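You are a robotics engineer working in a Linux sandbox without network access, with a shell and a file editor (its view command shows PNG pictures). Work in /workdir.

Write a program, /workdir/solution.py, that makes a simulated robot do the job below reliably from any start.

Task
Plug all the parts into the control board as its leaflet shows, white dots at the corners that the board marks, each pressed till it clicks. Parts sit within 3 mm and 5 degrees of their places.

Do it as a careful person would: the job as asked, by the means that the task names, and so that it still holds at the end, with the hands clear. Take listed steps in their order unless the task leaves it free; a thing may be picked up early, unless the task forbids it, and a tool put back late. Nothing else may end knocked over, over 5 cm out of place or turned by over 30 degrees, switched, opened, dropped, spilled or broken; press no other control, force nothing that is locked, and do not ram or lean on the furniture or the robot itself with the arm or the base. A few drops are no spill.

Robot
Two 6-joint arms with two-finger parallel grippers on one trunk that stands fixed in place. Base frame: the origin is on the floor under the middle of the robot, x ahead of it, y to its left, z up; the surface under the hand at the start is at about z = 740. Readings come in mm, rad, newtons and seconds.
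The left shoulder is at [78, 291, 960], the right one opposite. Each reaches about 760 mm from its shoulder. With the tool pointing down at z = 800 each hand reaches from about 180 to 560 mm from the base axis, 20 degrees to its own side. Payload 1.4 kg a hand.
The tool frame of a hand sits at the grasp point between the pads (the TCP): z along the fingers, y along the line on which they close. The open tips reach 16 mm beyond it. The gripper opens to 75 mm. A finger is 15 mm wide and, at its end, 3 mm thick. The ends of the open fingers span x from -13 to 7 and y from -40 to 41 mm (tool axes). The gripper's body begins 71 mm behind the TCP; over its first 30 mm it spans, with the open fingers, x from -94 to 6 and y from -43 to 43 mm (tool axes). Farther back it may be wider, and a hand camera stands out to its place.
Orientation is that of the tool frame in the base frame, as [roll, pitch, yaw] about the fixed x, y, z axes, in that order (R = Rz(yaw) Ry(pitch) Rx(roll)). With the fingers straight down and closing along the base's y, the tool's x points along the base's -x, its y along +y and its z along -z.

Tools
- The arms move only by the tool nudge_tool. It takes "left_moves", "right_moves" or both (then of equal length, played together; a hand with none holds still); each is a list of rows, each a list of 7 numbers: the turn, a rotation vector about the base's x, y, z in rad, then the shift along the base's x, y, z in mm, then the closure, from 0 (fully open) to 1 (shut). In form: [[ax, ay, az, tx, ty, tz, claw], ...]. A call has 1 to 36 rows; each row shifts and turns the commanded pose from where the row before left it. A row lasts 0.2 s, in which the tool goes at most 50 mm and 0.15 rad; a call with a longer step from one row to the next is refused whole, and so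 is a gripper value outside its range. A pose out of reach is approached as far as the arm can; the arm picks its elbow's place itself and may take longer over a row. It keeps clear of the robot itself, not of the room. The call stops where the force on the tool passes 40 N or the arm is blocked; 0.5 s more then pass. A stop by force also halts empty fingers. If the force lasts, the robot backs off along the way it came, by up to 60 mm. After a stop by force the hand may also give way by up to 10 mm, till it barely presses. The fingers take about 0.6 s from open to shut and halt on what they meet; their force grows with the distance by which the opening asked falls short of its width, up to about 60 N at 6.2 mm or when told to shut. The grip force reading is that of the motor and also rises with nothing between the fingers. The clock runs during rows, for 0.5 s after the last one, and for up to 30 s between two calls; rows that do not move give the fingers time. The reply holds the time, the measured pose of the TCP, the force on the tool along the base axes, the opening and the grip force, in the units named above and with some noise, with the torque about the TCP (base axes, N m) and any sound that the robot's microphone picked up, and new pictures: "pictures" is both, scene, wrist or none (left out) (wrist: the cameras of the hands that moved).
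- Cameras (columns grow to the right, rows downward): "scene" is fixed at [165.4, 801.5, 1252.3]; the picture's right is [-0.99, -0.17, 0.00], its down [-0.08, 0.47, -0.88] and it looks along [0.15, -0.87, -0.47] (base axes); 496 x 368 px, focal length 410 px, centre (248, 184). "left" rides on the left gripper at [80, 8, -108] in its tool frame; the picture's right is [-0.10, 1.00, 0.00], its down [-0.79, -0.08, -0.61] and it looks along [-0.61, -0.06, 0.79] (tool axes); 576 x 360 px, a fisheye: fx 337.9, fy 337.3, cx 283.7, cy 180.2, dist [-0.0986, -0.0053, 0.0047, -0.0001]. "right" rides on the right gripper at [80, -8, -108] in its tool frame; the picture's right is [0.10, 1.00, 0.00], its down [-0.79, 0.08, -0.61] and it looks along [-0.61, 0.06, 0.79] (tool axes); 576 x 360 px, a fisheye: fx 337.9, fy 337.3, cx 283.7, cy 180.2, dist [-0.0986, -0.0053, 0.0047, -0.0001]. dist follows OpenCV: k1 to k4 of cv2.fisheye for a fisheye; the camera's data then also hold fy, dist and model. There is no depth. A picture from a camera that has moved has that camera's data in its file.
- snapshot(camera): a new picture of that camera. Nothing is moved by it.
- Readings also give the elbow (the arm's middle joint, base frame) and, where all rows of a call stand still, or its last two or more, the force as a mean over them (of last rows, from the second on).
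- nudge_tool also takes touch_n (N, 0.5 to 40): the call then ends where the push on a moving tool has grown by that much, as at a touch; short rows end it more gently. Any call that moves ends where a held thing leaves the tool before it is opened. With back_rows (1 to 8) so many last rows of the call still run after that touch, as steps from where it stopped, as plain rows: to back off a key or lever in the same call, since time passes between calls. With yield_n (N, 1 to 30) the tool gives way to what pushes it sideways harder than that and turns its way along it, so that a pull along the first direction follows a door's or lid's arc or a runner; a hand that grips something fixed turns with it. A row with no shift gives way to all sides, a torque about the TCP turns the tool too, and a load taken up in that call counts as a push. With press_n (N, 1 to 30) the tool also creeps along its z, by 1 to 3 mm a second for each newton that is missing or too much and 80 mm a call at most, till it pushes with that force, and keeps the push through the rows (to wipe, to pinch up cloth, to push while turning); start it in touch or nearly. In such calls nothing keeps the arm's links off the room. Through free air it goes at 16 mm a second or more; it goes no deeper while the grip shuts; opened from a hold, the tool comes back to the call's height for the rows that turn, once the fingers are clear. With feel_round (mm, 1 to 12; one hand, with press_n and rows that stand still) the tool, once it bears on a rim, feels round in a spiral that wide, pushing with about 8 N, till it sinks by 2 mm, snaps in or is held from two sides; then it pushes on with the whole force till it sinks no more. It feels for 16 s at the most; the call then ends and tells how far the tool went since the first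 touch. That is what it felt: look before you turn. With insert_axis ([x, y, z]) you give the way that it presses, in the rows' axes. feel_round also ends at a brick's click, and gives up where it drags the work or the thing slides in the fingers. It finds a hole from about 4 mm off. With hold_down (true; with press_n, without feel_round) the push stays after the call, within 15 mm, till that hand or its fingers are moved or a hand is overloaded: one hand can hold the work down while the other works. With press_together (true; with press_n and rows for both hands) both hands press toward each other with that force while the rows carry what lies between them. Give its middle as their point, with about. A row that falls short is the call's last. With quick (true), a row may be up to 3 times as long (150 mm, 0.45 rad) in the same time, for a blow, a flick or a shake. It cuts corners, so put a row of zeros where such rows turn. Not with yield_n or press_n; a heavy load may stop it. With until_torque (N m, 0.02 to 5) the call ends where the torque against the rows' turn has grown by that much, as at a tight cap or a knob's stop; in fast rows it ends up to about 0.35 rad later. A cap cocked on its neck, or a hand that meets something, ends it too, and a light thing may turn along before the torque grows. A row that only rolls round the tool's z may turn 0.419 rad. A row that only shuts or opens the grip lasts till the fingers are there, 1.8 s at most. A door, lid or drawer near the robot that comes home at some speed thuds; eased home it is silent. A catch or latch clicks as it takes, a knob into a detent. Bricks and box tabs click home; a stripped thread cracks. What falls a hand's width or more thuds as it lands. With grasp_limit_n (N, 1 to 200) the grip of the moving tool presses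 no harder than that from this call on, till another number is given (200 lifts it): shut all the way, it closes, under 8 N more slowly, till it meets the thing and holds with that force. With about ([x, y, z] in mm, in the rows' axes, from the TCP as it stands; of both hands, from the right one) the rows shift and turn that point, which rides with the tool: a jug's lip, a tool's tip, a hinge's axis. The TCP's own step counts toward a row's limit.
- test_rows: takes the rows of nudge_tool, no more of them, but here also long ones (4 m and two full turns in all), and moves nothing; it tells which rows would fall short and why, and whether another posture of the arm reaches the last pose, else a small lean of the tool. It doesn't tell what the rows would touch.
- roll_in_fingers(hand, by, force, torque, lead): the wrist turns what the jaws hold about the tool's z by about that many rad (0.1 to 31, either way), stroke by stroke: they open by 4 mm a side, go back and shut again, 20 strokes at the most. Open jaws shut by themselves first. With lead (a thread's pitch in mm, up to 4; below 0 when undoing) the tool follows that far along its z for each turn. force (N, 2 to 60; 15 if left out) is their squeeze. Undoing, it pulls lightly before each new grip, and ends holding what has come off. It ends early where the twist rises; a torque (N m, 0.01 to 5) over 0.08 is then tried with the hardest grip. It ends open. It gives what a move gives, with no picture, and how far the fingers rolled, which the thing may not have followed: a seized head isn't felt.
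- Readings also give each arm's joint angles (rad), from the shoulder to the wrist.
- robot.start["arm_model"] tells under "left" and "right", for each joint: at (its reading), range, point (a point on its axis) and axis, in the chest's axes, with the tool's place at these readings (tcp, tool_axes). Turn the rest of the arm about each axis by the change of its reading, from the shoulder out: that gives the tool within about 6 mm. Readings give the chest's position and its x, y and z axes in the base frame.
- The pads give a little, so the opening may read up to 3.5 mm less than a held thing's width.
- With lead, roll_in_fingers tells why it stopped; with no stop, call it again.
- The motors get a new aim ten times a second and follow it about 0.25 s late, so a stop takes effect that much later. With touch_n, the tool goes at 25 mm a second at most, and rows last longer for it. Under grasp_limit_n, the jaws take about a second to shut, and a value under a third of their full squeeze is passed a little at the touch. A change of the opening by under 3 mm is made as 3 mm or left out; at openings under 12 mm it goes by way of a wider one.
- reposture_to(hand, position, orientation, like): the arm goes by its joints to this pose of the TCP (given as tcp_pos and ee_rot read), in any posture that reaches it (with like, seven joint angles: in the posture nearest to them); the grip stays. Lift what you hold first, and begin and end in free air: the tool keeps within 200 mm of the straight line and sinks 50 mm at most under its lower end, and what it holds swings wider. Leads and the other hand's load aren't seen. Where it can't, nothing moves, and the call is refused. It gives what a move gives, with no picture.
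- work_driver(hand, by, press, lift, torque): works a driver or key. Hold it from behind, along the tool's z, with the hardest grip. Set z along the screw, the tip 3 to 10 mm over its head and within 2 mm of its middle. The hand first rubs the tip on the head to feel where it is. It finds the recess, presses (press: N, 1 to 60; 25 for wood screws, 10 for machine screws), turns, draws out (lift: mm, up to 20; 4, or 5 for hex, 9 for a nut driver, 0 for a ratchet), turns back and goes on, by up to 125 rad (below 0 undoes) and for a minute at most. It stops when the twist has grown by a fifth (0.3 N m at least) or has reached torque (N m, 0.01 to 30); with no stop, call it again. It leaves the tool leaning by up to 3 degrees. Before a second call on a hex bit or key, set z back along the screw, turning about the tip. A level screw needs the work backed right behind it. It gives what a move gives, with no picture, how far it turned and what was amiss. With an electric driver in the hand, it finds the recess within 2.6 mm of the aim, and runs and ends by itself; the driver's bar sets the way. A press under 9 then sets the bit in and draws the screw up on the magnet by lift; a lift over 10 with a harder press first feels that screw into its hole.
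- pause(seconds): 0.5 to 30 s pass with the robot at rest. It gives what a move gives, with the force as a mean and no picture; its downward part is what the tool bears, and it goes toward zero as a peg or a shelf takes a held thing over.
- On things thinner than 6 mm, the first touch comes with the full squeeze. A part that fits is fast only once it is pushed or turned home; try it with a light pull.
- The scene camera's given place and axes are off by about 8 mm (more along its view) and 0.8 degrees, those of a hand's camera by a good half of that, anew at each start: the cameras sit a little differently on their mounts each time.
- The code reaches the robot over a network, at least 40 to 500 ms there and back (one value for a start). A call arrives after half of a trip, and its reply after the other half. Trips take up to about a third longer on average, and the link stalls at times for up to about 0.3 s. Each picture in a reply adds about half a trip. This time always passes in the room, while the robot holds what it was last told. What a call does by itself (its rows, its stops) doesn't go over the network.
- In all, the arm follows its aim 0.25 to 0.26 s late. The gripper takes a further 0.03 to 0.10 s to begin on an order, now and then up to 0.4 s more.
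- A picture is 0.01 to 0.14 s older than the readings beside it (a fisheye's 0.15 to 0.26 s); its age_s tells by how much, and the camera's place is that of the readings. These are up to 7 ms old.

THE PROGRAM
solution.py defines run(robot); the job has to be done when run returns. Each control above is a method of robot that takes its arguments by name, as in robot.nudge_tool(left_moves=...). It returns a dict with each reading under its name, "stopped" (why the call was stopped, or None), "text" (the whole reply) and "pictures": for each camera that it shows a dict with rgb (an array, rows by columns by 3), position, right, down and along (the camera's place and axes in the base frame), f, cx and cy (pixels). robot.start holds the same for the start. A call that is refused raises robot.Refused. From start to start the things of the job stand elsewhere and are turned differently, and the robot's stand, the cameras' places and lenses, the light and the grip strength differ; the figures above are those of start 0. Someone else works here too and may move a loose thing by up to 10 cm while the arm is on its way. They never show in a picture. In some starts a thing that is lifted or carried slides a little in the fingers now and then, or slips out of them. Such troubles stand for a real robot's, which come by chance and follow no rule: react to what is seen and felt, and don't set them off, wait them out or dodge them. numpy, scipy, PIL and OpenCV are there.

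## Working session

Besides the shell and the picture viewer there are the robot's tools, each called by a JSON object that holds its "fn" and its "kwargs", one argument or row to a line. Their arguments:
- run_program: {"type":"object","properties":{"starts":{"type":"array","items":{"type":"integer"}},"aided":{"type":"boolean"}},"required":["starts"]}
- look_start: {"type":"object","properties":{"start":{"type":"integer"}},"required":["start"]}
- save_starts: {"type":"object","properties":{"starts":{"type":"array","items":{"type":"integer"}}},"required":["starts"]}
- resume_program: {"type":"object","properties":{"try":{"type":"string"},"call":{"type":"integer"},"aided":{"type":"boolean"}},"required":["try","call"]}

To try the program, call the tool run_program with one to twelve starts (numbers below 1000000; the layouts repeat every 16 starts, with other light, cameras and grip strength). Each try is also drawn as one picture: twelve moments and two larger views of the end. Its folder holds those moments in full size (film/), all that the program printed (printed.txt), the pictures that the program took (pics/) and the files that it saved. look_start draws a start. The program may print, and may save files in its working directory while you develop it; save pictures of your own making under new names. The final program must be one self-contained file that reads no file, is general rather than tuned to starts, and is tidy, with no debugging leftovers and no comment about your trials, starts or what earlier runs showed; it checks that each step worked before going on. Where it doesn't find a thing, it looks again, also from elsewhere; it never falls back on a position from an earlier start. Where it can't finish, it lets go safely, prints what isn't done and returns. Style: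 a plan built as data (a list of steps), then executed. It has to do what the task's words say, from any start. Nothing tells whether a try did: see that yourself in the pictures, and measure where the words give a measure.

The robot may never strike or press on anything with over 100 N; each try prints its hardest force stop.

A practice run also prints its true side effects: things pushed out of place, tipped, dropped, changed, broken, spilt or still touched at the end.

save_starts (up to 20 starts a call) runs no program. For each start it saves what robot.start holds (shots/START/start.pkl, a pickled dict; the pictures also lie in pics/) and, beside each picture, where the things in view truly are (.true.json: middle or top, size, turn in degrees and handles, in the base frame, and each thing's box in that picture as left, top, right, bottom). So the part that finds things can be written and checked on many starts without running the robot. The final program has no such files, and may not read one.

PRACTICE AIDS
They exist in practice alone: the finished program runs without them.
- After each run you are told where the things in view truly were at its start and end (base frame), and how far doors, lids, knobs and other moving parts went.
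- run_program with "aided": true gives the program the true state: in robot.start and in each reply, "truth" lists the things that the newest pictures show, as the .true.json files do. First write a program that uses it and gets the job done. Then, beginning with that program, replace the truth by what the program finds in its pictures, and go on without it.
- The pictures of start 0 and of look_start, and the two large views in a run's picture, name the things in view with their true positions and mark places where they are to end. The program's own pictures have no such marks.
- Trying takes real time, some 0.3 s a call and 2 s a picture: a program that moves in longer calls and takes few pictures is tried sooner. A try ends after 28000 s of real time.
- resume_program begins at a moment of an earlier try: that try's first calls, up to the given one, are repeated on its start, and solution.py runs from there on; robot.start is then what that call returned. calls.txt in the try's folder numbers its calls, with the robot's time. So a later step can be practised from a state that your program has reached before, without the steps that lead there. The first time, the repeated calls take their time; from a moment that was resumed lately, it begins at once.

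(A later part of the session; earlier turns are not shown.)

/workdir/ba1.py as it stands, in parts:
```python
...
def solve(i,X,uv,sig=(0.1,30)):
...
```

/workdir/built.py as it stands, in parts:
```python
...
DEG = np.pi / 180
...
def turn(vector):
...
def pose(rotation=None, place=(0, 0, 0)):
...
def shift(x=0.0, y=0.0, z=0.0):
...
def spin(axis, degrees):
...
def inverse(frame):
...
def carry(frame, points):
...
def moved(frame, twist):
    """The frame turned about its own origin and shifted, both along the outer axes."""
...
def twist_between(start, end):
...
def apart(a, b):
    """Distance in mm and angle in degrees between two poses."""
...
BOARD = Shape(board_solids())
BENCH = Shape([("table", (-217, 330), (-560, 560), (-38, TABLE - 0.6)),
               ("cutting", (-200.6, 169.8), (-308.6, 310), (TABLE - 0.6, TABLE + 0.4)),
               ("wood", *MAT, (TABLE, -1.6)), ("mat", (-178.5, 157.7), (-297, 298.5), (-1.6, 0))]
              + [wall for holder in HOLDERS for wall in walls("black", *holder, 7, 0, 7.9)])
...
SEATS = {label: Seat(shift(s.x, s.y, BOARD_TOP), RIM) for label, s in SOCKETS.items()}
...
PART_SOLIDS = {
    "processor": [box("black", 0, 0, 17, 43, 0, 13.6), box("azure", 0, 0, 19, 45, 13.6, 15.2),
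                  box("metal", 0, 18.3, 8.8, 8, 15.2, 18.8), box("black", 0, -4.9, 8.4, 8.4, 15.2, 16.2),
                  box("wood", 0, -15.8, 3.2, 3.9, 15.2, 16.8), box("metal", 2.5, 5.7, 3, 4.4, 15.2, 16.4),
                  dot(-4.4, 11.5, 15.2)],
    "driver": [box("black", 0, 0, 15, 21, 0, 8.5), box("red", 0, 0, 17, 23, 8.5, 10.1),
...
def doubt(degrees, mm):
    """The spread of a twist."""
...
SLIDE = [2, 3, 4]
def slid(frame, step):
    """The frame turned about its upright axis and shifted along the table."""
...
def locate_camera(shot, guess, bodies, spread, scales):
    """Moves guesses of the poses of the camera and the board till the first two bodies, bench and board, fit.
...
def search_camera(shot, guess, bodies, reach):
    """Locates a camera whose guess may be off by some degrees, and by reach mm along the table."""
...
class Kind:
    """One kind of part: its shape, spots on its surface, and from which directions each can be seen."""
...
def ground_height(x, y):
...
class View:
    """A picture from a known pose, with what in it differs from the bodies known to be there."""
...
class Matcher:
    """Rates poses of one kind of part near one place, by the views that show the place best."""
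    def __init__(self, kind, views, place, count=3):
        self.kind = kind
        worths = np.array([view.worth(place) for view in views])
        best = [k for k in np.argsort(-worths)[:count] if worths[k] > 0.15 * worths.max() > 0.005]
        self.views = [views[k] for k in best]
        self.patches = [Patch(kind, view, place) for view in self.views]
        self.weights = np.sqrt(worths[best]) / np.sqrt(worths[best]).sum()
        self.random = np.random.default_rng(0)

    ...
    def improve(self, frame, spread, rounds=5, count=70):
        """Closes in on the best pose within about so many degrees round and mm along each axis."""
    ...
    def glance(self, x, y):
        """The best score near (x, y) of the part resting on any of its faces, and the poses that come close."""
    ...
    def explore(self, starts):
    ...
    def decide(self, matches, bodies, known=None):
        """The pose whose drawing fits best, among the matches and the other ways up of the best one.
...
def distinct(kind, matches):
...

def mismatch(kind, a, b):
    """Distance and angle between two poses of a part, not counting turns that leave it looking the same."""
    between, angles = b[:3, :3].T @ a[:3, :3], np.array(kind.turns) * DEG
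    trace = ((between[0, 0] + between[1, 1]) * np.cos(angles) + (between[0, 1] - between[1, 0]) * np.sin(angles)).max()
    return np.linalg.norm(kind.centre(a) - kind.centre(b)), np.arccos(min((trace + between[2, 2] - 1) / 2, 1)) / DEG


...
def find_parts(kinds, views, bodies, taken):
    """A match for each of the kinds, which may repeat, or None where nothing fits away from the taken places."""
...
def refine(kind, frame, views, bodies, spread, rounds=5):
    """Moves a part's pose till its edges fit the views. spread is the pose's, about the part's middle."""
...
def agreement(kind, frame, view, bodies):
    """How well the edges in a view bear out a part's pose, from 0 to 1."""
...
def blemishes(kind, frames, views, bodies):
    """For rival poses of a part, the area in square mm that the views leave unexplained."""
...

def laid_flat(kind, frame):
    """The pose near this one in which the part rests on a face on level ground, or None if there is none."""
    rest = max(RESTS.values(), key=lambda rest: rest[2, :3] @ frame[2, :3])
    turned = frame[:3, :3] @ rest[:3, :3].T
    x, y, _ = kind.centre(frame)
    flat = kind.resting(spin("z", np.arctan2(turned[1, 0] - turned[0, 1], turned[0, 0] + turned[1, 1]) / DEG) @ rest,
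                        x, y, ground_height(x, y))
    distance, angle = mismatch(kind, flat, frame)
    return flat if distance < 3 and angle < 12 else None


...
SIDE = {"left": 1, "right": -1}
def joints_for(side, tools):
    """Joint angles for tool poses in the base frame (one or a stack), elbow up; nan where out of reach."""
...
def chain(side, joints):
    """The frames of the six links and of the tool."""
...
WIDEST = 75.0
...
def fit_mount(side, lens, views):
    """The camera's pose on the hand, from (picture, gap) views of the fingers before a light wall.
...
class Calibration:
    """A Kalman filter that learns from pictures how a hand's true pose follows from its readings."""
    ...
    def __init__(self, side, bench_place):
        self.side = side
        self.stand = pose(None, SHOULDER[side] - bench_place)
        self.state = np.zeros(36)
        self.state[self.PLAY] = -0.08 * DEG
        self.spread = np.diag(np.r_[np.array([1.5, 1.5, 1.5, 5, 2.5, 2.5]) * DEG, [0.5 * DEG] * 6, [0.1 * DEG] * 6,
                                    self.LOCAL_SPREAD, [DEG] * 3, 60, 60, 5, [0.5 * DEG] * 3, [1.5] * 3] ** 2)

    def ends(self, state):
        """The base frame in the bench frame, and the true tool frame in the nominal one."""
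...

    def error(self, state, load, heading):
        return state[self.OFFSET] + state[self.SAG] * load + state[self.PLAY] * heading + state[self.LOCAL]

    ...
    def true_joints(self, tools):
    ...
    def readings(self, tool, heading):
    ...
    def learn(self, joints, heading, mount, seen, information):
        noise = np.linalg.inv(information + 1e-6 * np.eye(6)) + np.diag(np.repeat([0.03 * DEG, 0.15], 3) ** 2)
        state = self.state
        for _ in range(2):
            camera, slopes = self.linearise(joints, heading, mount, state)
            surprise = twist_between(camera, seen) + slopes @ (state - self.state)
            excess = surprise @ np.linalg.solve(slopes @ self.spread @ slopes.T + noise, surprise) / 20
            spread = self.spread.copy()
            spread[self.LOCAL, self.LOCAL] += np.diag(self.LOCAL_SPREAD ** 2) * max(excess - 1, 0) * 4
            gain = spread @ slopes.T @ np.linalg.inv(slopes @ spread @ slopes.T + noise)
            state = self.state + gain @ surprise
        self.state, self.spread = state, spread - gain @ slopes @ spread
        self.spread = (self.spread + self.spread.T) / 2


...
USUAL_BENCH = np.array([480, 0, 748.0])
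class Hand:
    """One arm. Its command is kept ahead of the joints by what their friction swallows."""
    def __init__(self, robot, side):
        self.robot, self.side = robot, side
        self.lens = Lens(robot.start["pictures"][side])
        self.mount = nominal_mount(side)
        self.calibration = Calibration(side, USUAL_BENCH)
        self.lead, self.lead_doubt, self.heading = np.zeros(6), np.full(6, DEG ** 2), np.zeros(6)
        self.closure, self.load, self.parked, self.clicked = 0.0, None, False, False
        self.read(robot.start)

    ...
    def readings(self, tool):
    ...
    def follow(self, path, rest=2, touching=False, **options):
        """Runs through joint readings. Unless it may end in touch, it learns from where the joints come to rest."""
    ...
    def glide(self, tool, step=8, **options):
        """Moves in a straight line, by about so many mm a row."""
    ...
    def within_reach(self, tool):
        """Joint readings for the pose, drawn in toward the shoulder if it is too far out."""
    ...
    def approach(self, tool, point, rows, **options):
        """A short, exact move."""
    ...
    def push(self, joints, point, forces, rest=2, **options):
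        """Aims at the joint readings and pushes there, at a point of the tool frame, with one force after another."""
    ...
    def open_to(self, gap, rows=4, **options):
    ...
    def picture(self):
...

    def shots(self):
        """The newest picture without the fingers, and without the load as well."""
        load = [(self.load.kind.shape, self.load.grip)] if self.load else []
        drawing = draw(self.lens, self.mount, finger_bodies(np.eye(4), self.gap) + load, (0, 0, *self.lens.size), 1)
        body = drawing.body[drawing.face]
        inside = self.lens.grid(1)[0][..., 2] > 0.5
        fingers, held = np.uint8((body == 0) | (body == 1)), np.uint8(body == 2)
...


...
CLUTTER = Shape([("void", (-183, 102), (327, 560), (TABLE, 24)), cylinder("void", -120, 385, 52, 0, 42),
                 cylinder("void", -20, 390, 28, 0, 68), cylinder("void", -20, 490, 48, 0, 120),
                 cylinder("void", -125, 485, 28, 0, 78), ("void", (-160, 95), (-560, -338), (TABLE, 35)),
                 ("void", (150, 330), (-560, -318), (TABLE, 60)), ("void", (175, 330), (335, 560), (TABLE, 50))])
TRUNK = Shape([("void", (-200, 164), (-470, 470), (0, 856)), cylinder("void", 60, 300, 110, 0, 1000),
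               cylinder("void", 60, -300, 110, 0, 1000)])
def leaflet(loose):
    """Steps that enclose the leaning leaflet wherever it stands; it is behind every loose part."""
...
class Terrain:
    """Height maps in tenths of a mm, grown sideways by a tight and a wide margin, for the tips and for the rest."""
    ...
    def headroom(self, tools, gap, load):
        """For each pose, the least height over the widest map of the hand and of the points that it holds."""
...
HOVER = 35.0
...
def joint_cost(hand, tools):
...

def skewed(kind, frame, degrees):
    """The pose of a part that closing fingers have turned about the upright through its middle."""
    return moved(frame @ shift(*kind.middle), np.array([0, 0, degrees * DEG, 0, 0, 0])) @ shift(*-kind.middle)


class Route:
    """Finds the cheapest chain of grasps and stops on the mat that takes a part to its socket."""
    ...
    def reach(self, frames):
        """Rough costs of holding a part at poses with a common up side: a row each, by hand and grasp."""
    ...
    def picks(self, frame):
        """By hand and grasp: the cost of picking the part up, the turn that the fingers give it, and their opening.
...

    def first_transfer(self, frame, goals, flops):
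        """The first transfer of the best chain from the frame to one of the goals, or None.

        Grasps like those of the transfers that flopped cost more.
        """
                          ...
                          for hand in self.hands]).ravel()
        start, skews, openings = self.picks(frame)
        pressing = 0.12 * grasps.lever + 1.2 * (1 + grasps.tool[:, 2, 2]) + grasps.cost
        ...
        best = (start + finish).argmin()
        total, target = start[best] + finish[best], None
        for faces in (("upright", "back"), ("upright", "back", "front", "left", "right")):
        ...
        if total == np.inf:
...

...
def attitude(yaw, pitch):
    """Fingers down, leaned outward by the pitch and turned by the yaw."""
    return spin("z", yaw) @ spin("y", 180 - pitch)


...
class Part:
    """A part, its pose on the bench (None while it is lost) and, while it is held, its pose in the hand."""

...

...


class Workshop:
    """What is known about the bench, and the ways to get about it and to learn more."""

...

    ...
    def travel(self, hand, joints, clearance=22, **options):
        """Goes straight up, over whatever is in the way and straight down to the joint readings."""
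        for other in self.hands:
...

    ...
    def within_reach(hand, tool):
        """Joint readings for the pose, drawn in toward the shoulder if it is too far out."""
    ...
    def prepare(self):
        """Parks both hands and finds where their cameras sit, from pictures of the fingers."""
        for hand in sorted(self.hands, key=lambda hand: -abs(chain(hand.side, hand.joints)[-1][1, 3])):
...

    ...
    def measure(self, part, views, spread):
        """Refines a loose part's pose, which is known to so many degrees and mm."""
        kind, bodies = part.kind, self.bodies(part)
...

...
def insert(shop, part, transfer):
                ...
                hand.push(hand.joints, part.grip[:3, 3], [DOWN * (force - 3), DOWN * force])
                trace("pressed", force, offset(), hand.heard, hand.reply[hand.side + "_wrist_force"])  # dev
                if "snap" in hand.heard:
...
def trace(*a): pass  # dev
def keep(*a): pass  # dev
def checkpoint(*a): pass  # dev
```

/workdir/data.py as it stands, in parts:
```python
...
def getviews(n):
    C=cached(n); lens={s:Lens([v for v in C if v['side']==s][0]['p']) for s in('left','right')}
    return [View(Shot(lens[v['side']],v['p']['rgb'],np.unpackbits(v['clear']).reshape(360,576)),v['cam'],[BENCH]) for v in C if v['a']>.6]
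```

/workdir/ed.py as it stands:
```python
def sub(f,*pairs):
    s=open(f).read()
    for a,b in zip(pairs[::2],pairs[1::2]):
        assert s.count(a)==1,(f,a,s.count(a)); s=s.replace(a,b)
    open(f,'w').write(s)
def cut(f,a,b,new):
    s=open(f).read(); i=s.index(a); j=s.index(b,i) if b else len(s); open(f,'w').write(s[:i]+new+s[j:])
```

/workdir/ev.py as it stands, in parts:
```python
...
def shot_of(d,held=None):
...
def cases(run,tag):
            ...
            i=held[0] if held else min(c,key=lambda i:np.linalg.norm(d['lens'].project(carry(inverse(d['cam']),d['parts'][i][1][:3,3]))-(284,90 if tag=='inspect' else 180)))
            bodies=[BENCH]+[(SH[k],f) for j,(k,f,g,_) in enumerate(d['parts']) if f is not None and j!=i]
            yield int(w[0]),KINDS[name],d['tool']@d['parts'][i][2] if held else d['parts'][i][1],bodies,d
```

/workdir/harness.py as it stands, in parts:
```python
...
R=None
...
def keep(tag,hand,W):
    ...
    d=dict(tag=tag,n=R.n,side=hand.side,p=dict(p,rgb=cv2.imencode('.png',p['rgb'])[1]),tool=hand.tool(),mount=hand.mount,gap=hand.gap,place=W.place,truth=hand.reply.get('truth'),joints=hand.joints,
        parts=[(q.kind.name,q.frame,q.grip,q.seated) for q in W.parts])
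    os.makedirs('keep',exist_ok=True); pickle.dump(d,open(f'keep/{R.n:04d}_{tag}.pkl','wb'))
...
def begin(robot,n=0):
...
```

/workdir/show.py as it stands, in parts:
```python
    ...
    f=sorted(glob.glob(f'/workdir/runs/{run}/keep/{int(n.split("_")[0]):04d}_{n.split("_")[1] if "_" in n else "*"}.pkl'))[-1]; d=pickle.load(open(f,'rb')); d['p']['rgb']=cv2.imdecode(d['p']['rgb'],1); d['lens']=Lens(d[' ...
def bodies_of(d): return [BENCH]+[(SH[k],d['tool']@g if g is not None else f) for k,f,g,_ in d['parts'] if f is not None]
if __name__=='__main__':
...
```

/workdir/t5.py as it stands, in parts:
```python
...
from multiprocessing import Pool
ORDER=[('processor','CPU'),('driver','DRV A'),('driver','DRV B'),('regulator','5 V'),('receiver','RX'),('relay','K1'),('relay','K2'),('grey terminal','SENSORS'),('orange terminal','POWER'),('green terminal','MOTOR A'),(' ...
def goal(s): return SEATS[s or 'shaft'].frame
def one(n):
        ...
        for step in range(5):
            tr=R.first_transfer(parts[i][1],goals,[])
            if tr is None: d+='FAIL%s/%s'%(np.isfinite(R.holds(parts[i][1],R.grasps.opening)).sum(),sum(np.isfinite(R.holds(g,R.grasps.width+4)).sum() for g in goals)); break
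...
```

```bash
cd /workdir; export OMP_NUM_THREADS=1 OPENBLAS_NUM_THREADS=1; cat > src/i_work.py <<'EOF'


# ---------------------------------------------------------------- getting about and looking

def attitude(yaw, pitch):
    """Fingers down, leaned outward by the pitch and turned by the yaw."""
    return spin("z", yaw) @ spin("y", 180 - pitch)


ATTITUDES = np.array([(yaw, pitch) for yaw in range(-130, 131, 10) for pitch in range(-30, 51, 5)])
ATTITUDE_POSES = np.array([attitude(*angles) for angles in ATTITUDES])
SURVEY = [(0, 40, -40), (130, 90, 0), (110, 290, 0), (-10, 230, -70), (-130, 310, -60), (-140, 100, -90)]


class Trouble(Exception):
    """Something did not go as planned."""


class Part:
    """A part, its pose on the bench (None while it is lost) and, while it is held, its pose in the hand."""

    def __init__(self, kind):
        self.kind, self.frame, self.grip, self.seat = kind, None, None, None
        self.flops, self.searches = [], 0

    def centre(self):
        return self.kind.centre(self.frame)


class Workshop:
    """What is known about the bench, and the ways to get about it and to learn more."""

    def __init__(self, robot, names):
        self.hands = [Hand(robot, side) for side in SIDE]
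        kinds = {name: Kind(name) for name in PART_SOLIDS}
        self.parts = [Part(kinds[name]) for name in names]
        self.place, self.board, self.terrain = USUAL_BENCH, np.eye(4), None
        self.decoys, self.random = [], np.random.default_rng(0)

    def loose(self):
        return [part for part in self.parts if part.frame is not None and part.grip is None and part.seat is None]

    def fixtures(self):
        return [(BENCH, np.eye(4)), (BOARD, self.board)] + [
            (part.kind.shape, self.board @ part.seat) for part in self.parts if part.seat is not None]

    def bodies(self, without=None):
        return self.fixtures() + [(part.kind.shape, part.frame) for part in self.loose() if part is not without]

    def obstacles(self, without=None):
        return self.bodies(without) + [(CLUTTER, np.eye(4)), (TRUNK, shift(*-self.place)),
                                       (leaflet([part.centre() for part in self.loose()]), np.eye(4))]

    def map_terrain(self):
        self.terrain = Terrain(self.obstacles())

    def travel(self, hand, joints, clearance=22, **options):
        """Goes straight up, over whatever is in the way and straight down to the joint readings."""
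        for other in self.hands:
            if other is not hand and not other.parked:
                self.park(other)
        hand.parked = False
        count = int(np.abs(joints - hand.joints).max() / 0.1) + 2
        tools = np.array([hand.calibration.tool(step, hand.heading) for step in np.linspace(hand.joints, joints, count)])
        load = carry(hand.load.grip, hand.load.kind.corners) if hand.load else np.zeros((1, 3))
        lacks = np.maximum(clearance - self.terrain.headroom(tools, hand.gap, load), 0)
        lifts = (lacks - 14 * np.maximum(np.abs(np.subtract.outer(range(count), range(count))) - 1, 0)).max(1)
        path = [shift(z=lift) @ tool for lift, tool in zip(lifts, tools)]
        path += [shift(z=lift) @ tools[-1] for lift in np.arange(lifts[-1] - 20, 0, -20)]
        trace("travel", hand.side, count, lifts.max())  # dev
        if not hand.follow([hand.within_reach(tool) for tool in path] + [joints], **options):
            raise Trouble(f"the {hand.side} arm was stopped on its way")

    def park(self, hand, **options):
        sign = SIDE[hand.side]
        joints = joints_for(hand.side, shift(300, 400 * sign, 1030) @ attitude(25 * sign, 70))
        if self.terrain:
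            self.travel(hand, joints, **options)
        else:
            hand.follow(np.linspace(hand.joints, joints, 4)[1:], **options)
        hand.parked = True

    def watch(self, hand, place, distances, clearance, liking):
        """Takes a picture of the place, clear of the fingers. liking rates the ways it can be seen."""
        cameras = np.tile(ATTITUDE_POSES @ hand.mount, (len(distances), 1, 1))
        rays = cameras[:, :3, :3] @ (0, -np.sin(0.27), np.cos(0.27))
        lengths = np.repeat(distances, len(ATTITUDES))
        cameras[:, :3, 3] = place - rays * lengths[:, None]
        tools = cameras @ inverse(hand.mount)
        costs = joint_cost(hand, tools) + (lengths - lengths.min()) / 40 + np.abs(np.arccos(-rays[:, 2]) / DEG - 27) / 15
        costs -= liking(rays, np.tile(ATTITUDES[:, 0], len(distances)), tools)
        usable = np.flatnonzero(costs < np.inf)
        usable = usable[self.terrain.headroom(tools[usable], WIDEST, np.zeros((1, 3))) > clearance]
        if not len(usable):
            return False
        hand.closure = 0.0
        self.travel(hand, hand.readings(tools[usable[costs[usable].argmin()]]), clearance, rest=3, pictures="wrist")
        return True

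    def look(self, hand, search=0):
        """Finds the poses of the camera and the board from the newest picture, and learns from them if they fit."""
        scenery, guess, bodies = hand.shots()[1], hand.tool() @ hand.mount, self.bodies()
        if search:
            fix = search_camera(scenery, guess, bodies, search)
        else:
            fix = locate_camera(scenery, guess, bodies, (1, 3), (0.25, 0.5, 0.5, 1, 1))
            if fix.agreement < 0.55:
                fix = max(fix, locate_camera(scenery, guess, bodies, (2, 8), (0.25,) * 4 + (0.5, 0.5, 0.5, 1, 1)),
                          key=lambda fix: fix.agreement)
        trace("look", hand.side, fix.agreement, apart(guess @ inverse(hand.mount), fix.camera @ inverse(hand.mount)), (twist_between(np.eye(4), fix.board) / np.repeat([DEG, 1], 3))[SLIDE])  # dev
        if fix.agreement < 0.45:
            return False
        coupling = np.linalg.solve(fix.information[6:, 6:], fix.information[6:, :6])
        hand.calibration.learn(hand.joints, hand.heading, hand.mount, fix.camera,
                               fix.information[:6, :6] - fix.information[:6, 6:] @ coupling)
        self.board = slid(fix.board, -coupling @ twist_between(fix.camera, hand.tool() @ hand.mount))
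        return True

    def view(self, hand, without=None):
        self.look(hand)
        return hand.view(self.bodies(without))

    def prepare(self):
        """Parks both hands and finds where their cameras sit, from pictures of the fingers."""
        for hand in sorted(self.hands, key=lambda hand: -abs(chain(hand.side, hand.joints)[-1][1, 3])):
            self.park(hand, rest=3, pictures="wrist")
            pictures = [(hand.picture(), hand.gap)]
            hand.open_to(38, 8, pictures="wrist")
            hand.mount, misfit = fit_mount(hand.side, hand.lens, pictures + [(hand.picture(), hand.gap)])
            trace("mount", hand.side, misfit)  # dev
            hand.closure = 0.0

    def find_bench(self, hand):
        sign, hand.parked = SIDE[hand.side], False
        for x, y, yaw, pitch in ((400, 120, -20, 8), (360, 60, -35, 15), (430, 180, -30, 0), (340, 120, -10, 20)):
            hand.calibration = Calibration(hand.side, self.place)
            joints = joints_for(hand.side, shift(x, y * sign, 990) @ attitude(yaw * sign, pitch))
            hand.follow(np.linspace(hand.joints, joints, 4)[1:], rest=3, pictures="wrist")
            if self.look(hand, 160):
                self.place = hand.calibration.bench_place()
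                self.map_terrain()
                return hand.view(self.fixtures())
        raise Trouble("the board is not to be seen")

    def scan(self, hand, targets, search=0):
        """Views from above of the targets, each a place and the yaw that the hand should have."""
        views = []
        for x, y, yaw in targets:
            if (self.watch(hand, (x, y, 0), (290, 330), 50, lambda rays, yaws, tools: -np.abs(yaws - yaw) / 50)
                    and (self.look(hand, 0 if views else search) or self.look(hand, 40))):
                views.append(hand.view(self.fixtures()))
        return views

    def survey(self):
        """Looks all over the bench with both hands."""
        views = []
        for hand in self.hands:
            sign, new = SIDE[hand.side], not hand.calibration.pictures
            views += [self.find_bench(hand)] if new else []
            views += self.scan(hand, [(x, y * sign, yaw * sign) for x, y, yaw in SURVEY], 40 * new)
            self.place = hand.calibration.bench_place()
            self.park(hand)
        self.take_stock(views)

    def take_stock(self, views):
        """Forgets the loose parts that the views show to be gone, and looks in them for all that are lost."""
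        for part in self.loose():
            matcher = Matcher(part.kind, views, part.centre())
            if matcher.best > 0.2 and matcher.improve(part.frame, (2, 2, 3, 2, 2, 1), 2, 35).quality < 0.12:
                trace("gone", part.kind.name, part.centre())  # dev
                part.frame = None
        lost = [part for part in self.parts if part.frame is None]
        taken = [part.centre() for part in self.loose()] + self.decoys
        for part, match in zip(lost, find_parts([part.kind for part in lost], views, self.fixtures(), taken)):
            part.frame = match and match.frame
            trace("found", part.kind.name, match and (match.quality, part.centre(), part.frame[2, :3]))  # dev
        self.map_terrain()

    def search(self, part):
        """Looks for a part round where it was last, the next time everywhere, and then for all loose parts afresh."""
        part.searches += 1
        last, part.frame = part.frame is not None and part.centre(), None
        trace("SEARCH", part.kind.name, part.searches)  # dev
        if part.searches % 3 == 1 and last is not False:
            hand = min(self.hands, key=lambda hand: np.linalg.norm(hand.calibration.stand[:3, 3] - last))
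            bearing = np.arctan2(*(last - hand.calibration.stand[:3, 3])[1::-1]) / DEG
            views = self.scan(hand, [(*last[:2], bearing + yaw) for yaw in (-70, 0, 70)])
            return self.take_stock(views) if views else None
        if part.searches % 3 == 2 and last is not False:
            self.decoys.append(last)
        elif part.searches % 3 == 0:
            self.decoys = []
            for other in self.loose():
                other.frame = None
        self.survey()

    def measure(self, part, views, spread):
        """Refines a loose part's pose, which is known to so many degrees and mm."""
        kind, bodies = part.kind, self.bodies(part)
        frame = laid_flat(kind, part.frame)
        if frame is None:
            part.frame = refine(kind, part.frame, views, bodies, doubt(*spread))
            frame = laid_flat(kind, part.frame)
        if frame is not None:
            part.frame = refine(kind, frame, views, bodies, doubt((0.05, 0.05, spread[0]), (spread[1], spread[1], 0.03)))

    def rate(self, part, view):
        """How well the colours and the edges in a view bear out a loose part's pose."""
        matcher = Matcher(part.kind, [view], part.centre())
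        return (matcher.rate(part.frame[None])[1][0] if matcher.views else 0.0,
                agreement(part.kind, part.frame, view, self.bodies(part)))

    def inspect(self, hand, part):
        """Looks closely at a loose part, if it can from where its dot shows. Gives the view if the part is there."""
        def liking(rays, yaws, tools):
            return (np.interp(rays @ part.frame[:3, 2], (-0.4, -0.1), (1.5, 0)) * (len(part.kind.turns) == 1)
                    - 0.5 * np.abs(hand.calibration.true_joints(tools) - hand.joints).max(1)
                    + 0.4 * (len(part.flops) + part.searches) * rays @ self.random.normal(size=3))

        self.map_terrain()
        if not self.watch(hand, part.centre(), (170, 200, 240, 290), 22, liking):
            return None
        kind, view, before = part.kind, self.view(hand, part), part.frame
        matcher = Matcher(kind, [view], part.centre())
        if not matcher.views:
            return None
        matches = [matcher.improve(before, (3, 3, 6, 2.5, 2.5, 0.5), 3)]
        if matches[0].quality < 0.3:
            matches = distinct(kind, matches + matcher.explore(matcher.glance(*part.centre()[:2])[1]))
        part.frame = settled(kind, matcher.decide(matches, self.bodies(part), before).frame, view.camera, before)
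        self.measure(part, [view], (3, 1.5))
        colours, edges = self.rate(part, view)
        trace("inspect", kind.name, colours, edges, mismatch(kind, before, part.frame), laid_flat(kind, part.frame) is not None)  # dev
        keep("inspect", hand, self)  # dev
        if edges > 0.45 and colours > 0.12:
            return view
        part.frame = before
        return None
EOF
cat > src/j_move.py <<'EOF'


# ---------------------------------------------------------------- moving the parts

DOWN = np.array([0, 0, -1.0])
PADS = np.array([0, 0, 8.0])
PRESSES = (14, 21, 27, 32, 32)
FEELERS = [(0, 0), (0, 0), (1.3, 0), (-1.3, 0), (0, 1.3), (0, -1.3), (1.8, 1.8), (-1.8, -1.8), (1.8, -1.8), (-1.8, 1.8)]


def rise(hand, height=HOVER):
    hand.glide(shift(z=height) @ hand.tool(), 7, rest=0, touching=True)


def lower_onto(hand, tool):
    """Lowers the open hand to the pose. False if it does not get close enough to grip."""
    hand.glide(tool, 6, touching=True)
    for trims_left in range(4, -1, -1):
        miss = carry(inverse(tool) @ hand.tool(), PADS) - PADS
        trace("down", miss)  # dev
        if (np.abs(miss) < np.array([1.3, 2.5, 1.3]) * (1 if trims_left > 1 else 1.7)).all():
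            return True
        if np.linalg.norm(miss) > 7 or not trims_left:
            return False
        hand.approach(tool, PADS, 2, touching=True)


def pick(shop, part, transfer, seen):
    """Takes the part, which the view has just shown, and measures how it sits in the fingers."""
    hand, grasp, kind = transfer.hand, transfer.grasp, part.kind
    hand.closure = 1 - grasp.opening / WIDEST
    over = shift(z=HOVER) @ skewed(kind, part.frame, transfer.skew) @ grasp.tool
    shop.travel(hand, hand.within_reach(over), rest=3, pictures="wrist")
    view = shop.view(hand, part)
    before = part.frame  # dev
    shop.measure(part, [seen, view], (2, 0.7))
    colours, edges = shop.rate(part, view)
    trace("hover", colours, edges, twist_between(before, part.frame) / np.repeat([DEG, 1], 3))  # dev
    keep("hover", hand, shop)  # dev
    if colours < 0 and edges < 0.4:
        raise Trouble("the part is no longer there")
    frame = skewed(kind, part.frame, transfer.skew)
    if not lower_onto(hand, frame @ grasp.tool):
        raise Trouble("the fingers did not get round the part")
    hand.open_to(0, 4, pictures="wrist")
    trace("closed", hand.gap, grasp.width)  # dev
    if not grasp.width - 4 < hand.gap < grasp.width + 1.5:
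        keep("missed", hand, shop)  # dev
        hand.open_to(grasp.opening + 4)
        raise Trouble("the fingers did not grip the part as planned")
    planned = inverse(grasp.tool) @ shift(*kind.middle)

    def squeezed():
        offset = twist_between(planned, inverse(hand.tool()) @ frame @ shift(*kind.middle))
        return moved(planned, offset * (0, 1, 0, 1, 0, 1)) @ shift(*-kind.middle)

    part.grip, hand.load, hand.held_gap = squeezed(), part, hand.gap
    view, tool, unsure = shop.view(hand), hand.tool(), 0.7 + abs(transfer.skew) / 12
    part.frame = refine(kind, tool @ squeezed(), [view], shop.bodies(), doubt((0.3, 0.3, 1), (unsure, unsure, 0.08)), 5)
    part.grip = inverse(tool) @ part.frame
    trace("held", agreement(kind, part.frame, view, shop.bodies()), twist_between(planned, part.grip @ shift(*kind.middle)) / np.repeat([DEG, 1], 3))  # dev
    keep("held", hand, shop)  # dev
    rise(hand)
    shop.map_terrain()


def check_grip(shop, hand):
    """Measures from the newest picture how the load sits in the fingers. False if that is no longer sure."""
    if hand.gap < hand.held_gap - 3:
        raise Trouble("the part slipped out of the fingers")
    part, kind, view, bodies = hand.load, hand.load.kind, shop.view(hand), shop.bodies()
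    tool = hand.tool()
    axes = np.kron(np.eye(2), tool[:3, :3])
    firm, loose = (refine(kind, tool @ part.grip, [view], bodies, axes @ spread @ axes.T, rounds)
                   for spread, rounds in ((doubt(0.4, 0.12), 3), (doubt((0.5, 6, 0.5), (2, 0.2, 2)), 7)))
    reverse = skewed(kind, firm, 180, firm[:3, 2])
    edges = [agreement(kind, frame, view, bodies) for frame in (firm, loose)]
    flaws = blemishes(kind, [firm, loose, reverse], [view], bodies)
    slipped = edges[1] > edges[0] + 0.08 and flaws[1] < flaws[0] - 6
    trace("grip", edges, flaws, slipped, hand.gap - hand.held_gap, twist_between(inverse(tool) @ firm @ shift(*kind.middle), inverse(tool) @ loose @ shift(*kind.middle)) / np.repeat([DEG, 1], 3))  # dev
    keep("grip", hand, shop)  # dev
    if flaws[2] < 0.8 * flaws[:2].min() - 15:
        part.grip, part.frame = inverse(tool) @ reverse, part.frame @ inverse(firm) @ reverse
        return False
    part.grip = inverse(tool) @ (loose if slipped else firm)
    distance, angle = mismatch(kind, firm, loose)
    return edges[int(slipped)] > 0.35 and not (slipped and (distance > 3.5 or angle > 9))


def bring(shop, hand, frame):
    """Carries the load to the pose and checks how it is held."""
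    shop.travel(hand, hand.within_reach(frame @ inverse(hand.load.grip)), rest=3, pictures="wrist")
    return check_grip(shop, hand)


def let_go(hand, gap):
    part, hand.load = hand.load, None
    hand.open_to(gap)
    part.frame, part.grip = hand.tool() @ part.grip, None
    rise(hand)


def put_down(shop, hand, target, gap):
    """Sets the load down at the pose; if it has slid in the fingers, as near to that as it comes."""
    part, kind = hand.load, hand.load.kind
    tool = target @ inverse(part.grip)
    if bring(shop, hand, shift(z=22) @ target):
        tool = target @ inverse(part.grip)
    lowest = [carry(frame, kind.corners)[:, 2].min() for frame in (target, tool @ part.grip)]
    hand.glide(shift(z=lowest[0] - lowest[1] - 2.5) @ tool, 5, touching=True)
    trace("put", twist_between(target, hand.tool() @ part.grip) / np.repeat([DEG, 1], 3))  # dev
    let_go(hand, gap)
    flat = laid_flat(kind, part.frame)
    part.frame = part.frame if flat is None else flat


def press_home(hand, height, mouth):
    """Presses ever harder till the part clicks, unless it stays up on the rim; then eases off."""
    plug = hand.load.grip[:3, 3]
    for force in PRESSES:
        hand.push(hand.joints, plug, [DOWN * (force - 4), DOWN * force])
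        trace("pressed", force, height(), hand.clicked, hand.reply[hand.side + "_wrist_force"])  # dev
        if hand.clicked or height() > mouth - 2:
            break
    hand.push(hand.joints, plug, [DOWN * (0 if hand.reply["stopped"] else force / 2), DOWN * 0])


def insert(shop, hand, seat, mouth):
    """Feels for the socket with the load and presses it home. False if the part is still loose in the hand."""
    part = hand.load

    def over(x=0.0, y=0.0, z=0.0):
        return shop.board @ shift(x, y, z) @ seat

    def height():
        return (hand.tool() @ part.grip)[2, 3] - seat[2, 3]

    def offset():  # dev
        return twist_between(over(), hand.tool() @ part.grip) / np.repeat([DEG, 1], 3)  # dev

    if not bring(shop, hand, over(z=mouth + 15)):
        return False
    hand.clicked, jams = False, 0
    for feeler in FEELERS:
        hand.glide(over(*feeler, mouth + 2) @ inverse(part.grip), 4, touching=True)
        for _ in range(2):
            if np.linalg.norm((hand.tool() @ part.grip - over(*feeler))[:2, 3]) > 1.3:
                hand.approach(over(*feeler, mouth + 1.5) @ inverse(part.grip), part.grip[:3, 3], 2, touching=True)
        trace("above", feeler, offset())  # dev
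        hand.approach(over(*feeler, mouth - 6) @ inverse(part.grip), part.grip[:3, 3], 4, touching=True)
        trace("entered", offset())  # dev
        hand.push(hand.within_reach(over(*feeler, min(height(), mouth - 3)) @ inverse(part.grip)), part.grip[:3, 3], [DOWN * 3, DOWN * 5])
        trace("leaned", offset())  # dev
        if height() < mouth - 0.7 and not hand.clicked:
            press_home(hand, height, mouth)
            jams += height() < mouth - 3
        depth = height()
        trace("after", offset())  # dev
        if hand.clicked:
            return True
        hand.glide(over(z=mouth + 6) @ inverse(part.grip), 4, rest=3, touching=True, pictures="wrist")
        trace("pulled", offset())  # dev
        if height() < min(depth + 3, 3):
            hand.push(hand.joints, part.grip[:3, 3], [DOWN * 0])
            return True
        if not check_grip(shop, hand) or jams > 1:
            break
    rise(hand, 20)
    return False


def recover(shop, hand):
    """After trouble: notes where a lost load fell, sets down one that is still held, and gets the hand up."""
    part = hand.load
    if part and hand.gap < hand.held_gap - 3:
        part.frame, part.grip, hand.load = hand.tool() @ part.grip, None, None
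        part.frame[2, 3] -= part.centre()[2] - 8
        part.searches = 0
    rise(hand)
    if hand.load:
        put_down(shop, hand, part.frame, hand.gap + 12)


def move(shop, part, plan, seat=None):
    """Looks at a part and makes the first transfer of a plan for it. False if the part is still where it was."""
    transfer = plan(part)
    seen = transfer and shop.inspect(transfer.hand, part)
    transfer = seen and plan(part)
    if not transfer:
        shop.search(part)
        return False
    hand, gap = transfer.hand, transfer.grasp.width + 12
    pitch = lambda frame: -np.arcsin((frame @ transfer.grasp.tool)[2, 0]) / DEG  # dev
    trace("PLAN", part.kind.name, hand.side, transfer.final, transfer.cost, "xyz"[np.abs(transfer.grasp.tool[:3, 1]).argmax()], pitch(part.frame), pitch(transfer.target), transfer.skew, transfer.grasp.tool[:3, 3], part.centre())  # dev
    try:
        pick(shop, part, transfer, seen)
        part.searches, goal = 0, inverse(shop.board) @ transfer.target
        if not transfer.final:
            put_down(shop, hand, transfer.target, max(gap, transfer.grasp.opening))
        elif insert(shop, hand, goal, seat.mouth):
            part.seat = goal
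            let_go(hand, gap - 6)
        else:
            raise Trouble("the part did not click home")
    except Trouble as trouble:
        trace("TROUBLE", trouble)  # dev
        part.flops.append(transfer)
        recover(shop, hand)
        return False
    return True


def planner(shop, seat, future=()):
    """Gives a function that plans a part's next transfer toward the seat.

    With the bodies that will be on the board later, it plans one to a stop that these leave within reach.
    """
    def plan(part):
        now = Terrain(shop.obstacles(part))
        route = Route(part.kind, shop.hands, Terrain(shop.obstacles(part) + future) if future else now)
        goals = [shop.board @ seat.frame @ spin("z", angle) for angle in part.kind.turns]
        return route.first_transfer(Route(part.kind, shop.hands, now).picks(part.frame), goals, part.flops, not future)

    return plan


def persist(action, done, tries):
    """Repeats an action till it is done, whatever trouble it meets."""
    for _ in range(tries):
        if done():
            break
        try:
            action()
        except Trouble as trouble:
            trace("TROUBLE2", trouble)  # dev
    return done()


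def plug(shop, name, label):
    """Plugs in a part of that kind, of two the one with the easier way."""
    seat, parts = SEATS[label], [part for part in shop.parts if part.kind.name == name and part.seat is None]
    plan = planner(shop, seat)

    def effort(part):
        transfer = plan(part)
        return transfer.cost if transfer else np.inf

    def advance():
        for hand in shop.hands:
            if hand.load:
                recover(shop, hand)
        known = [part for part in parts if part.frame is not None]
        if known:
            move(shop, min(known, key=effort) if known[1:] else known[0], plan, seat)
        else:
            shop.search(parts[0])

    return persist(advance, lambda: any(part.seat is not None for part in parts), 16)


def fetch_far_parts(shop, order):
    """Brings forward, while the board is bare, the parts that would be hard to reach across it in their turn."""
    kinds = {part.kind.name: part.kind for part in shop.parts}
    for part in shop.loose():
        turn_number = max(k for k, (name, _) in enumerate(order) if name == part.kind.name)
        future = [(kinds[name].shape, shop.board @ SEATS[label].frame) for name, label in order[:turn_number]]

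        def easy():
            if part.frame is None or part.centre()[0] < 70:
                return True
            now, later = (Route(part.kind, shop.hands, Terrain(shop.obstacles(part) + more)).picks(part.frame)[0].min()
                          for more in ([], future))
            return later < 2.5 or later <= now + 0.3

        plan = planner(shop, SEATS[order[turn_number][1]], future)
        persist(lambda: move(shop, part, plan), easy, 4)
    return True
EOF
python3 - <<'EOF'
from ed import *
sub('src/h_plan.py','''def skewed(kind, frame, degrees):
    """The pose of a part that closing fingers have turned about the upright through its middle."""
    return moved(frame @ shift(*kind.middle), np.array([0, 0, degrees * DEG, 0, 0, 0])) @ shift(*-kind.middle)


''','','def first_transfer(self, frame, goals, flops):\n        """The first transfer of the best chain from the frame to one of the goals, or None.\n\n        Grasps like those of the transfers that flopped cost more.',
'def first_transfer(self, picks, goals, flops, direct):\n        """The first transfer of the best chain from one of the picks to one of the goals, or None.\n\n        Grasps like those of the transfers that flopped cost more. Unless it may be direct, the chain has a stop.',
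'= self.picks(frame)','= picks','total, target = start[best] + finish[best], None','total, target = start[best] + finish[best] if direct else np.inf, None')
sub('src/e_find.py','''def mismatch(kind, a, b):''','''def skewed(kind, frame, degrees, axis=(0, 0, 1)):
    """A part's pose turned about an axis through its middle."""
    return moved(frame @ shift(*kind.middle), np.r_[np.multiply(axis, degrees * DEG), 0, 0, 0]) @ shift(*-kind.middle)


def mismatch(kind, a, b):''',
'''        self.views = [views[k] for k in best]''','''        self.views, self.best = [views[k] for k in best], worths.max()''',
'''def laid_flat(''','''def settled(kind, frame, camera, before):
    """One view leaves a part's distance open: moves it along the line of sight to the height it likely has."""
    centre = kind.centre(frame)
    if mismatch(kind, frame, before)[1] < 25 and laid_flat(kind, before) is None:
        drop = centre[2] - kind.centre(before)[2]
    else:
        drop = carry(frame, kind.corners)[:, 2].min() - ground_height(*centre[:2])
    sight = centre - camera[:3, 3]
    return shift(*-sight / sight[2] * drop) @ frame if abs(drop) < 7 else frame


def laid_flat(''')
sub('src/g_hand.py','''    def shots(self):''','''    def view(self, bodies):
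        return View(self.shots()[0], self.tool() @ self.mount, bodies)

    def shots(self):''',
'self.closure, self.load, self.parked, self.clicked = 0.0, None, False, False','self.closure, self.load, self.held_gap, self.parked, self.clicked = 0.0, None, 0.0, False, False',
'''        self.state = np.zeros(36)
''','''        self.state, self.pictures = np.zeros(36), 0
''','''        self.spread = (self.spread + self.spread.T) / 2
''','''        self.spread, self.pictures = (self.spread + self.spread.T) / 2, self.pictures + 1
''','''    def error(self, state, load''','''    def bench_place(self):
        return inverse(self.ends(self.state)[0])[:3, 3]

    def error(self, state, load''')
sub('harness.py',"parts=[(q.kind.name,q.frame,q.grip,q.seated) for q in W.parts])","board=W.board,parts=[(q.kind.name,q.frame if q.seat is None else W.board@q.seat,q.grip,q.seat is not None) for q in W.parts])","('knob',None)]","('knob','shaft')]")
sub('show.py',"return [BENCH]+[","return [(BENCH,np.eye(4)),(BOARD,d.get('board',np.eye(4)))]+[")
sub('ev.py',"bodies=[BENCH]+[","bodies=[(BENCH,np.eye(4)),(BOARD,d.get('board',np.eye(4)))]+[")
sub('data.py',"v['cam'],[BENCH])","v['cam'],[(BENCH,np.eye(4)),(BOARD,np.eye(4))])")
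sub('t5.py',"R.first_transfer(parts[i][1],goals,[])","R.first_transfer(R.picks(parts[i][1]),goals,[],True)")
EOF
cat >> harness.py <<'EOF'
import traceback,resource
def finish(W,first=0):
    bad=[]
    for i,(k,s) in list(enumerate(ORDER))[first:]:
        n=R.n; checkpoint(W,i)
        try: ok=plug(W,k,s)
        except Exception:
            trace('CRASH',traceback.format_exc()); ok=False; bad.append('crash')
            for h in W.hands:
                if h.load: recover(W,h)
        trace('RESULT',k,ok,R.n-n)
        if not ok: bad.append(k)
    for h in W.hands: W.park(h)
    print('failed',bad,'cpu',int(time.process_time()),'MB',resource.getrusage(0).ru_maxrss//1024)
def whole(robot):
    W=Workshop(begin(robot),[k for k,_ in ORDER]); W.prepare(); W.survey(); checkpoint(W,-1); fetch_far_parts(W,ORDER); finish(W)
EOF
python3 dev.py && printf 'import sys; sys.path.insert(0,"/workdir")\nfrom harness import *\ndef run(robot): whole(robot)\n' > solution.py; python3 -m pyflakes built.py 2>&1 | head; python3 - <<'EOF'
from ev import *
for n,K,F,bodies,d in list(cases('013_start1','inspect'))[8:20:4]:
    s=shot_of(d); b=list(bodies); b[1]=(BOARD,slid(np.eye(4),np.array([0,1.5,-1])))
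    t=time.time(); fx=locate_camera(s,d['cam'],b,(1,3),(0.25,0.5,0.5,1,1)); print(fx.agreement,apart(fx.camera,d['cam']),twist_between(np.eye(4),fx.board)[SLIDE]/(DEG,1,1),time.time()-t)
EOF
```

```text
python3.13: No module named pyflakes
0.8341998 (np.float64(0.5497781752492189), np.float64(0.12885299935015995)) [0.07 0.35 0.38] 0.4609720706939697
0.8194527 (np.float64(0.9489620883012477), np.float64(0.1423716984182479)) [ 0.91 -1.61  0.49] 0.4598400592803955
0.69472283 (np.float64(0.4120133475907153), np.float64(0.07549385322035049)) [ 0.1   1.49 -0.33] 0.4878835678100586
```

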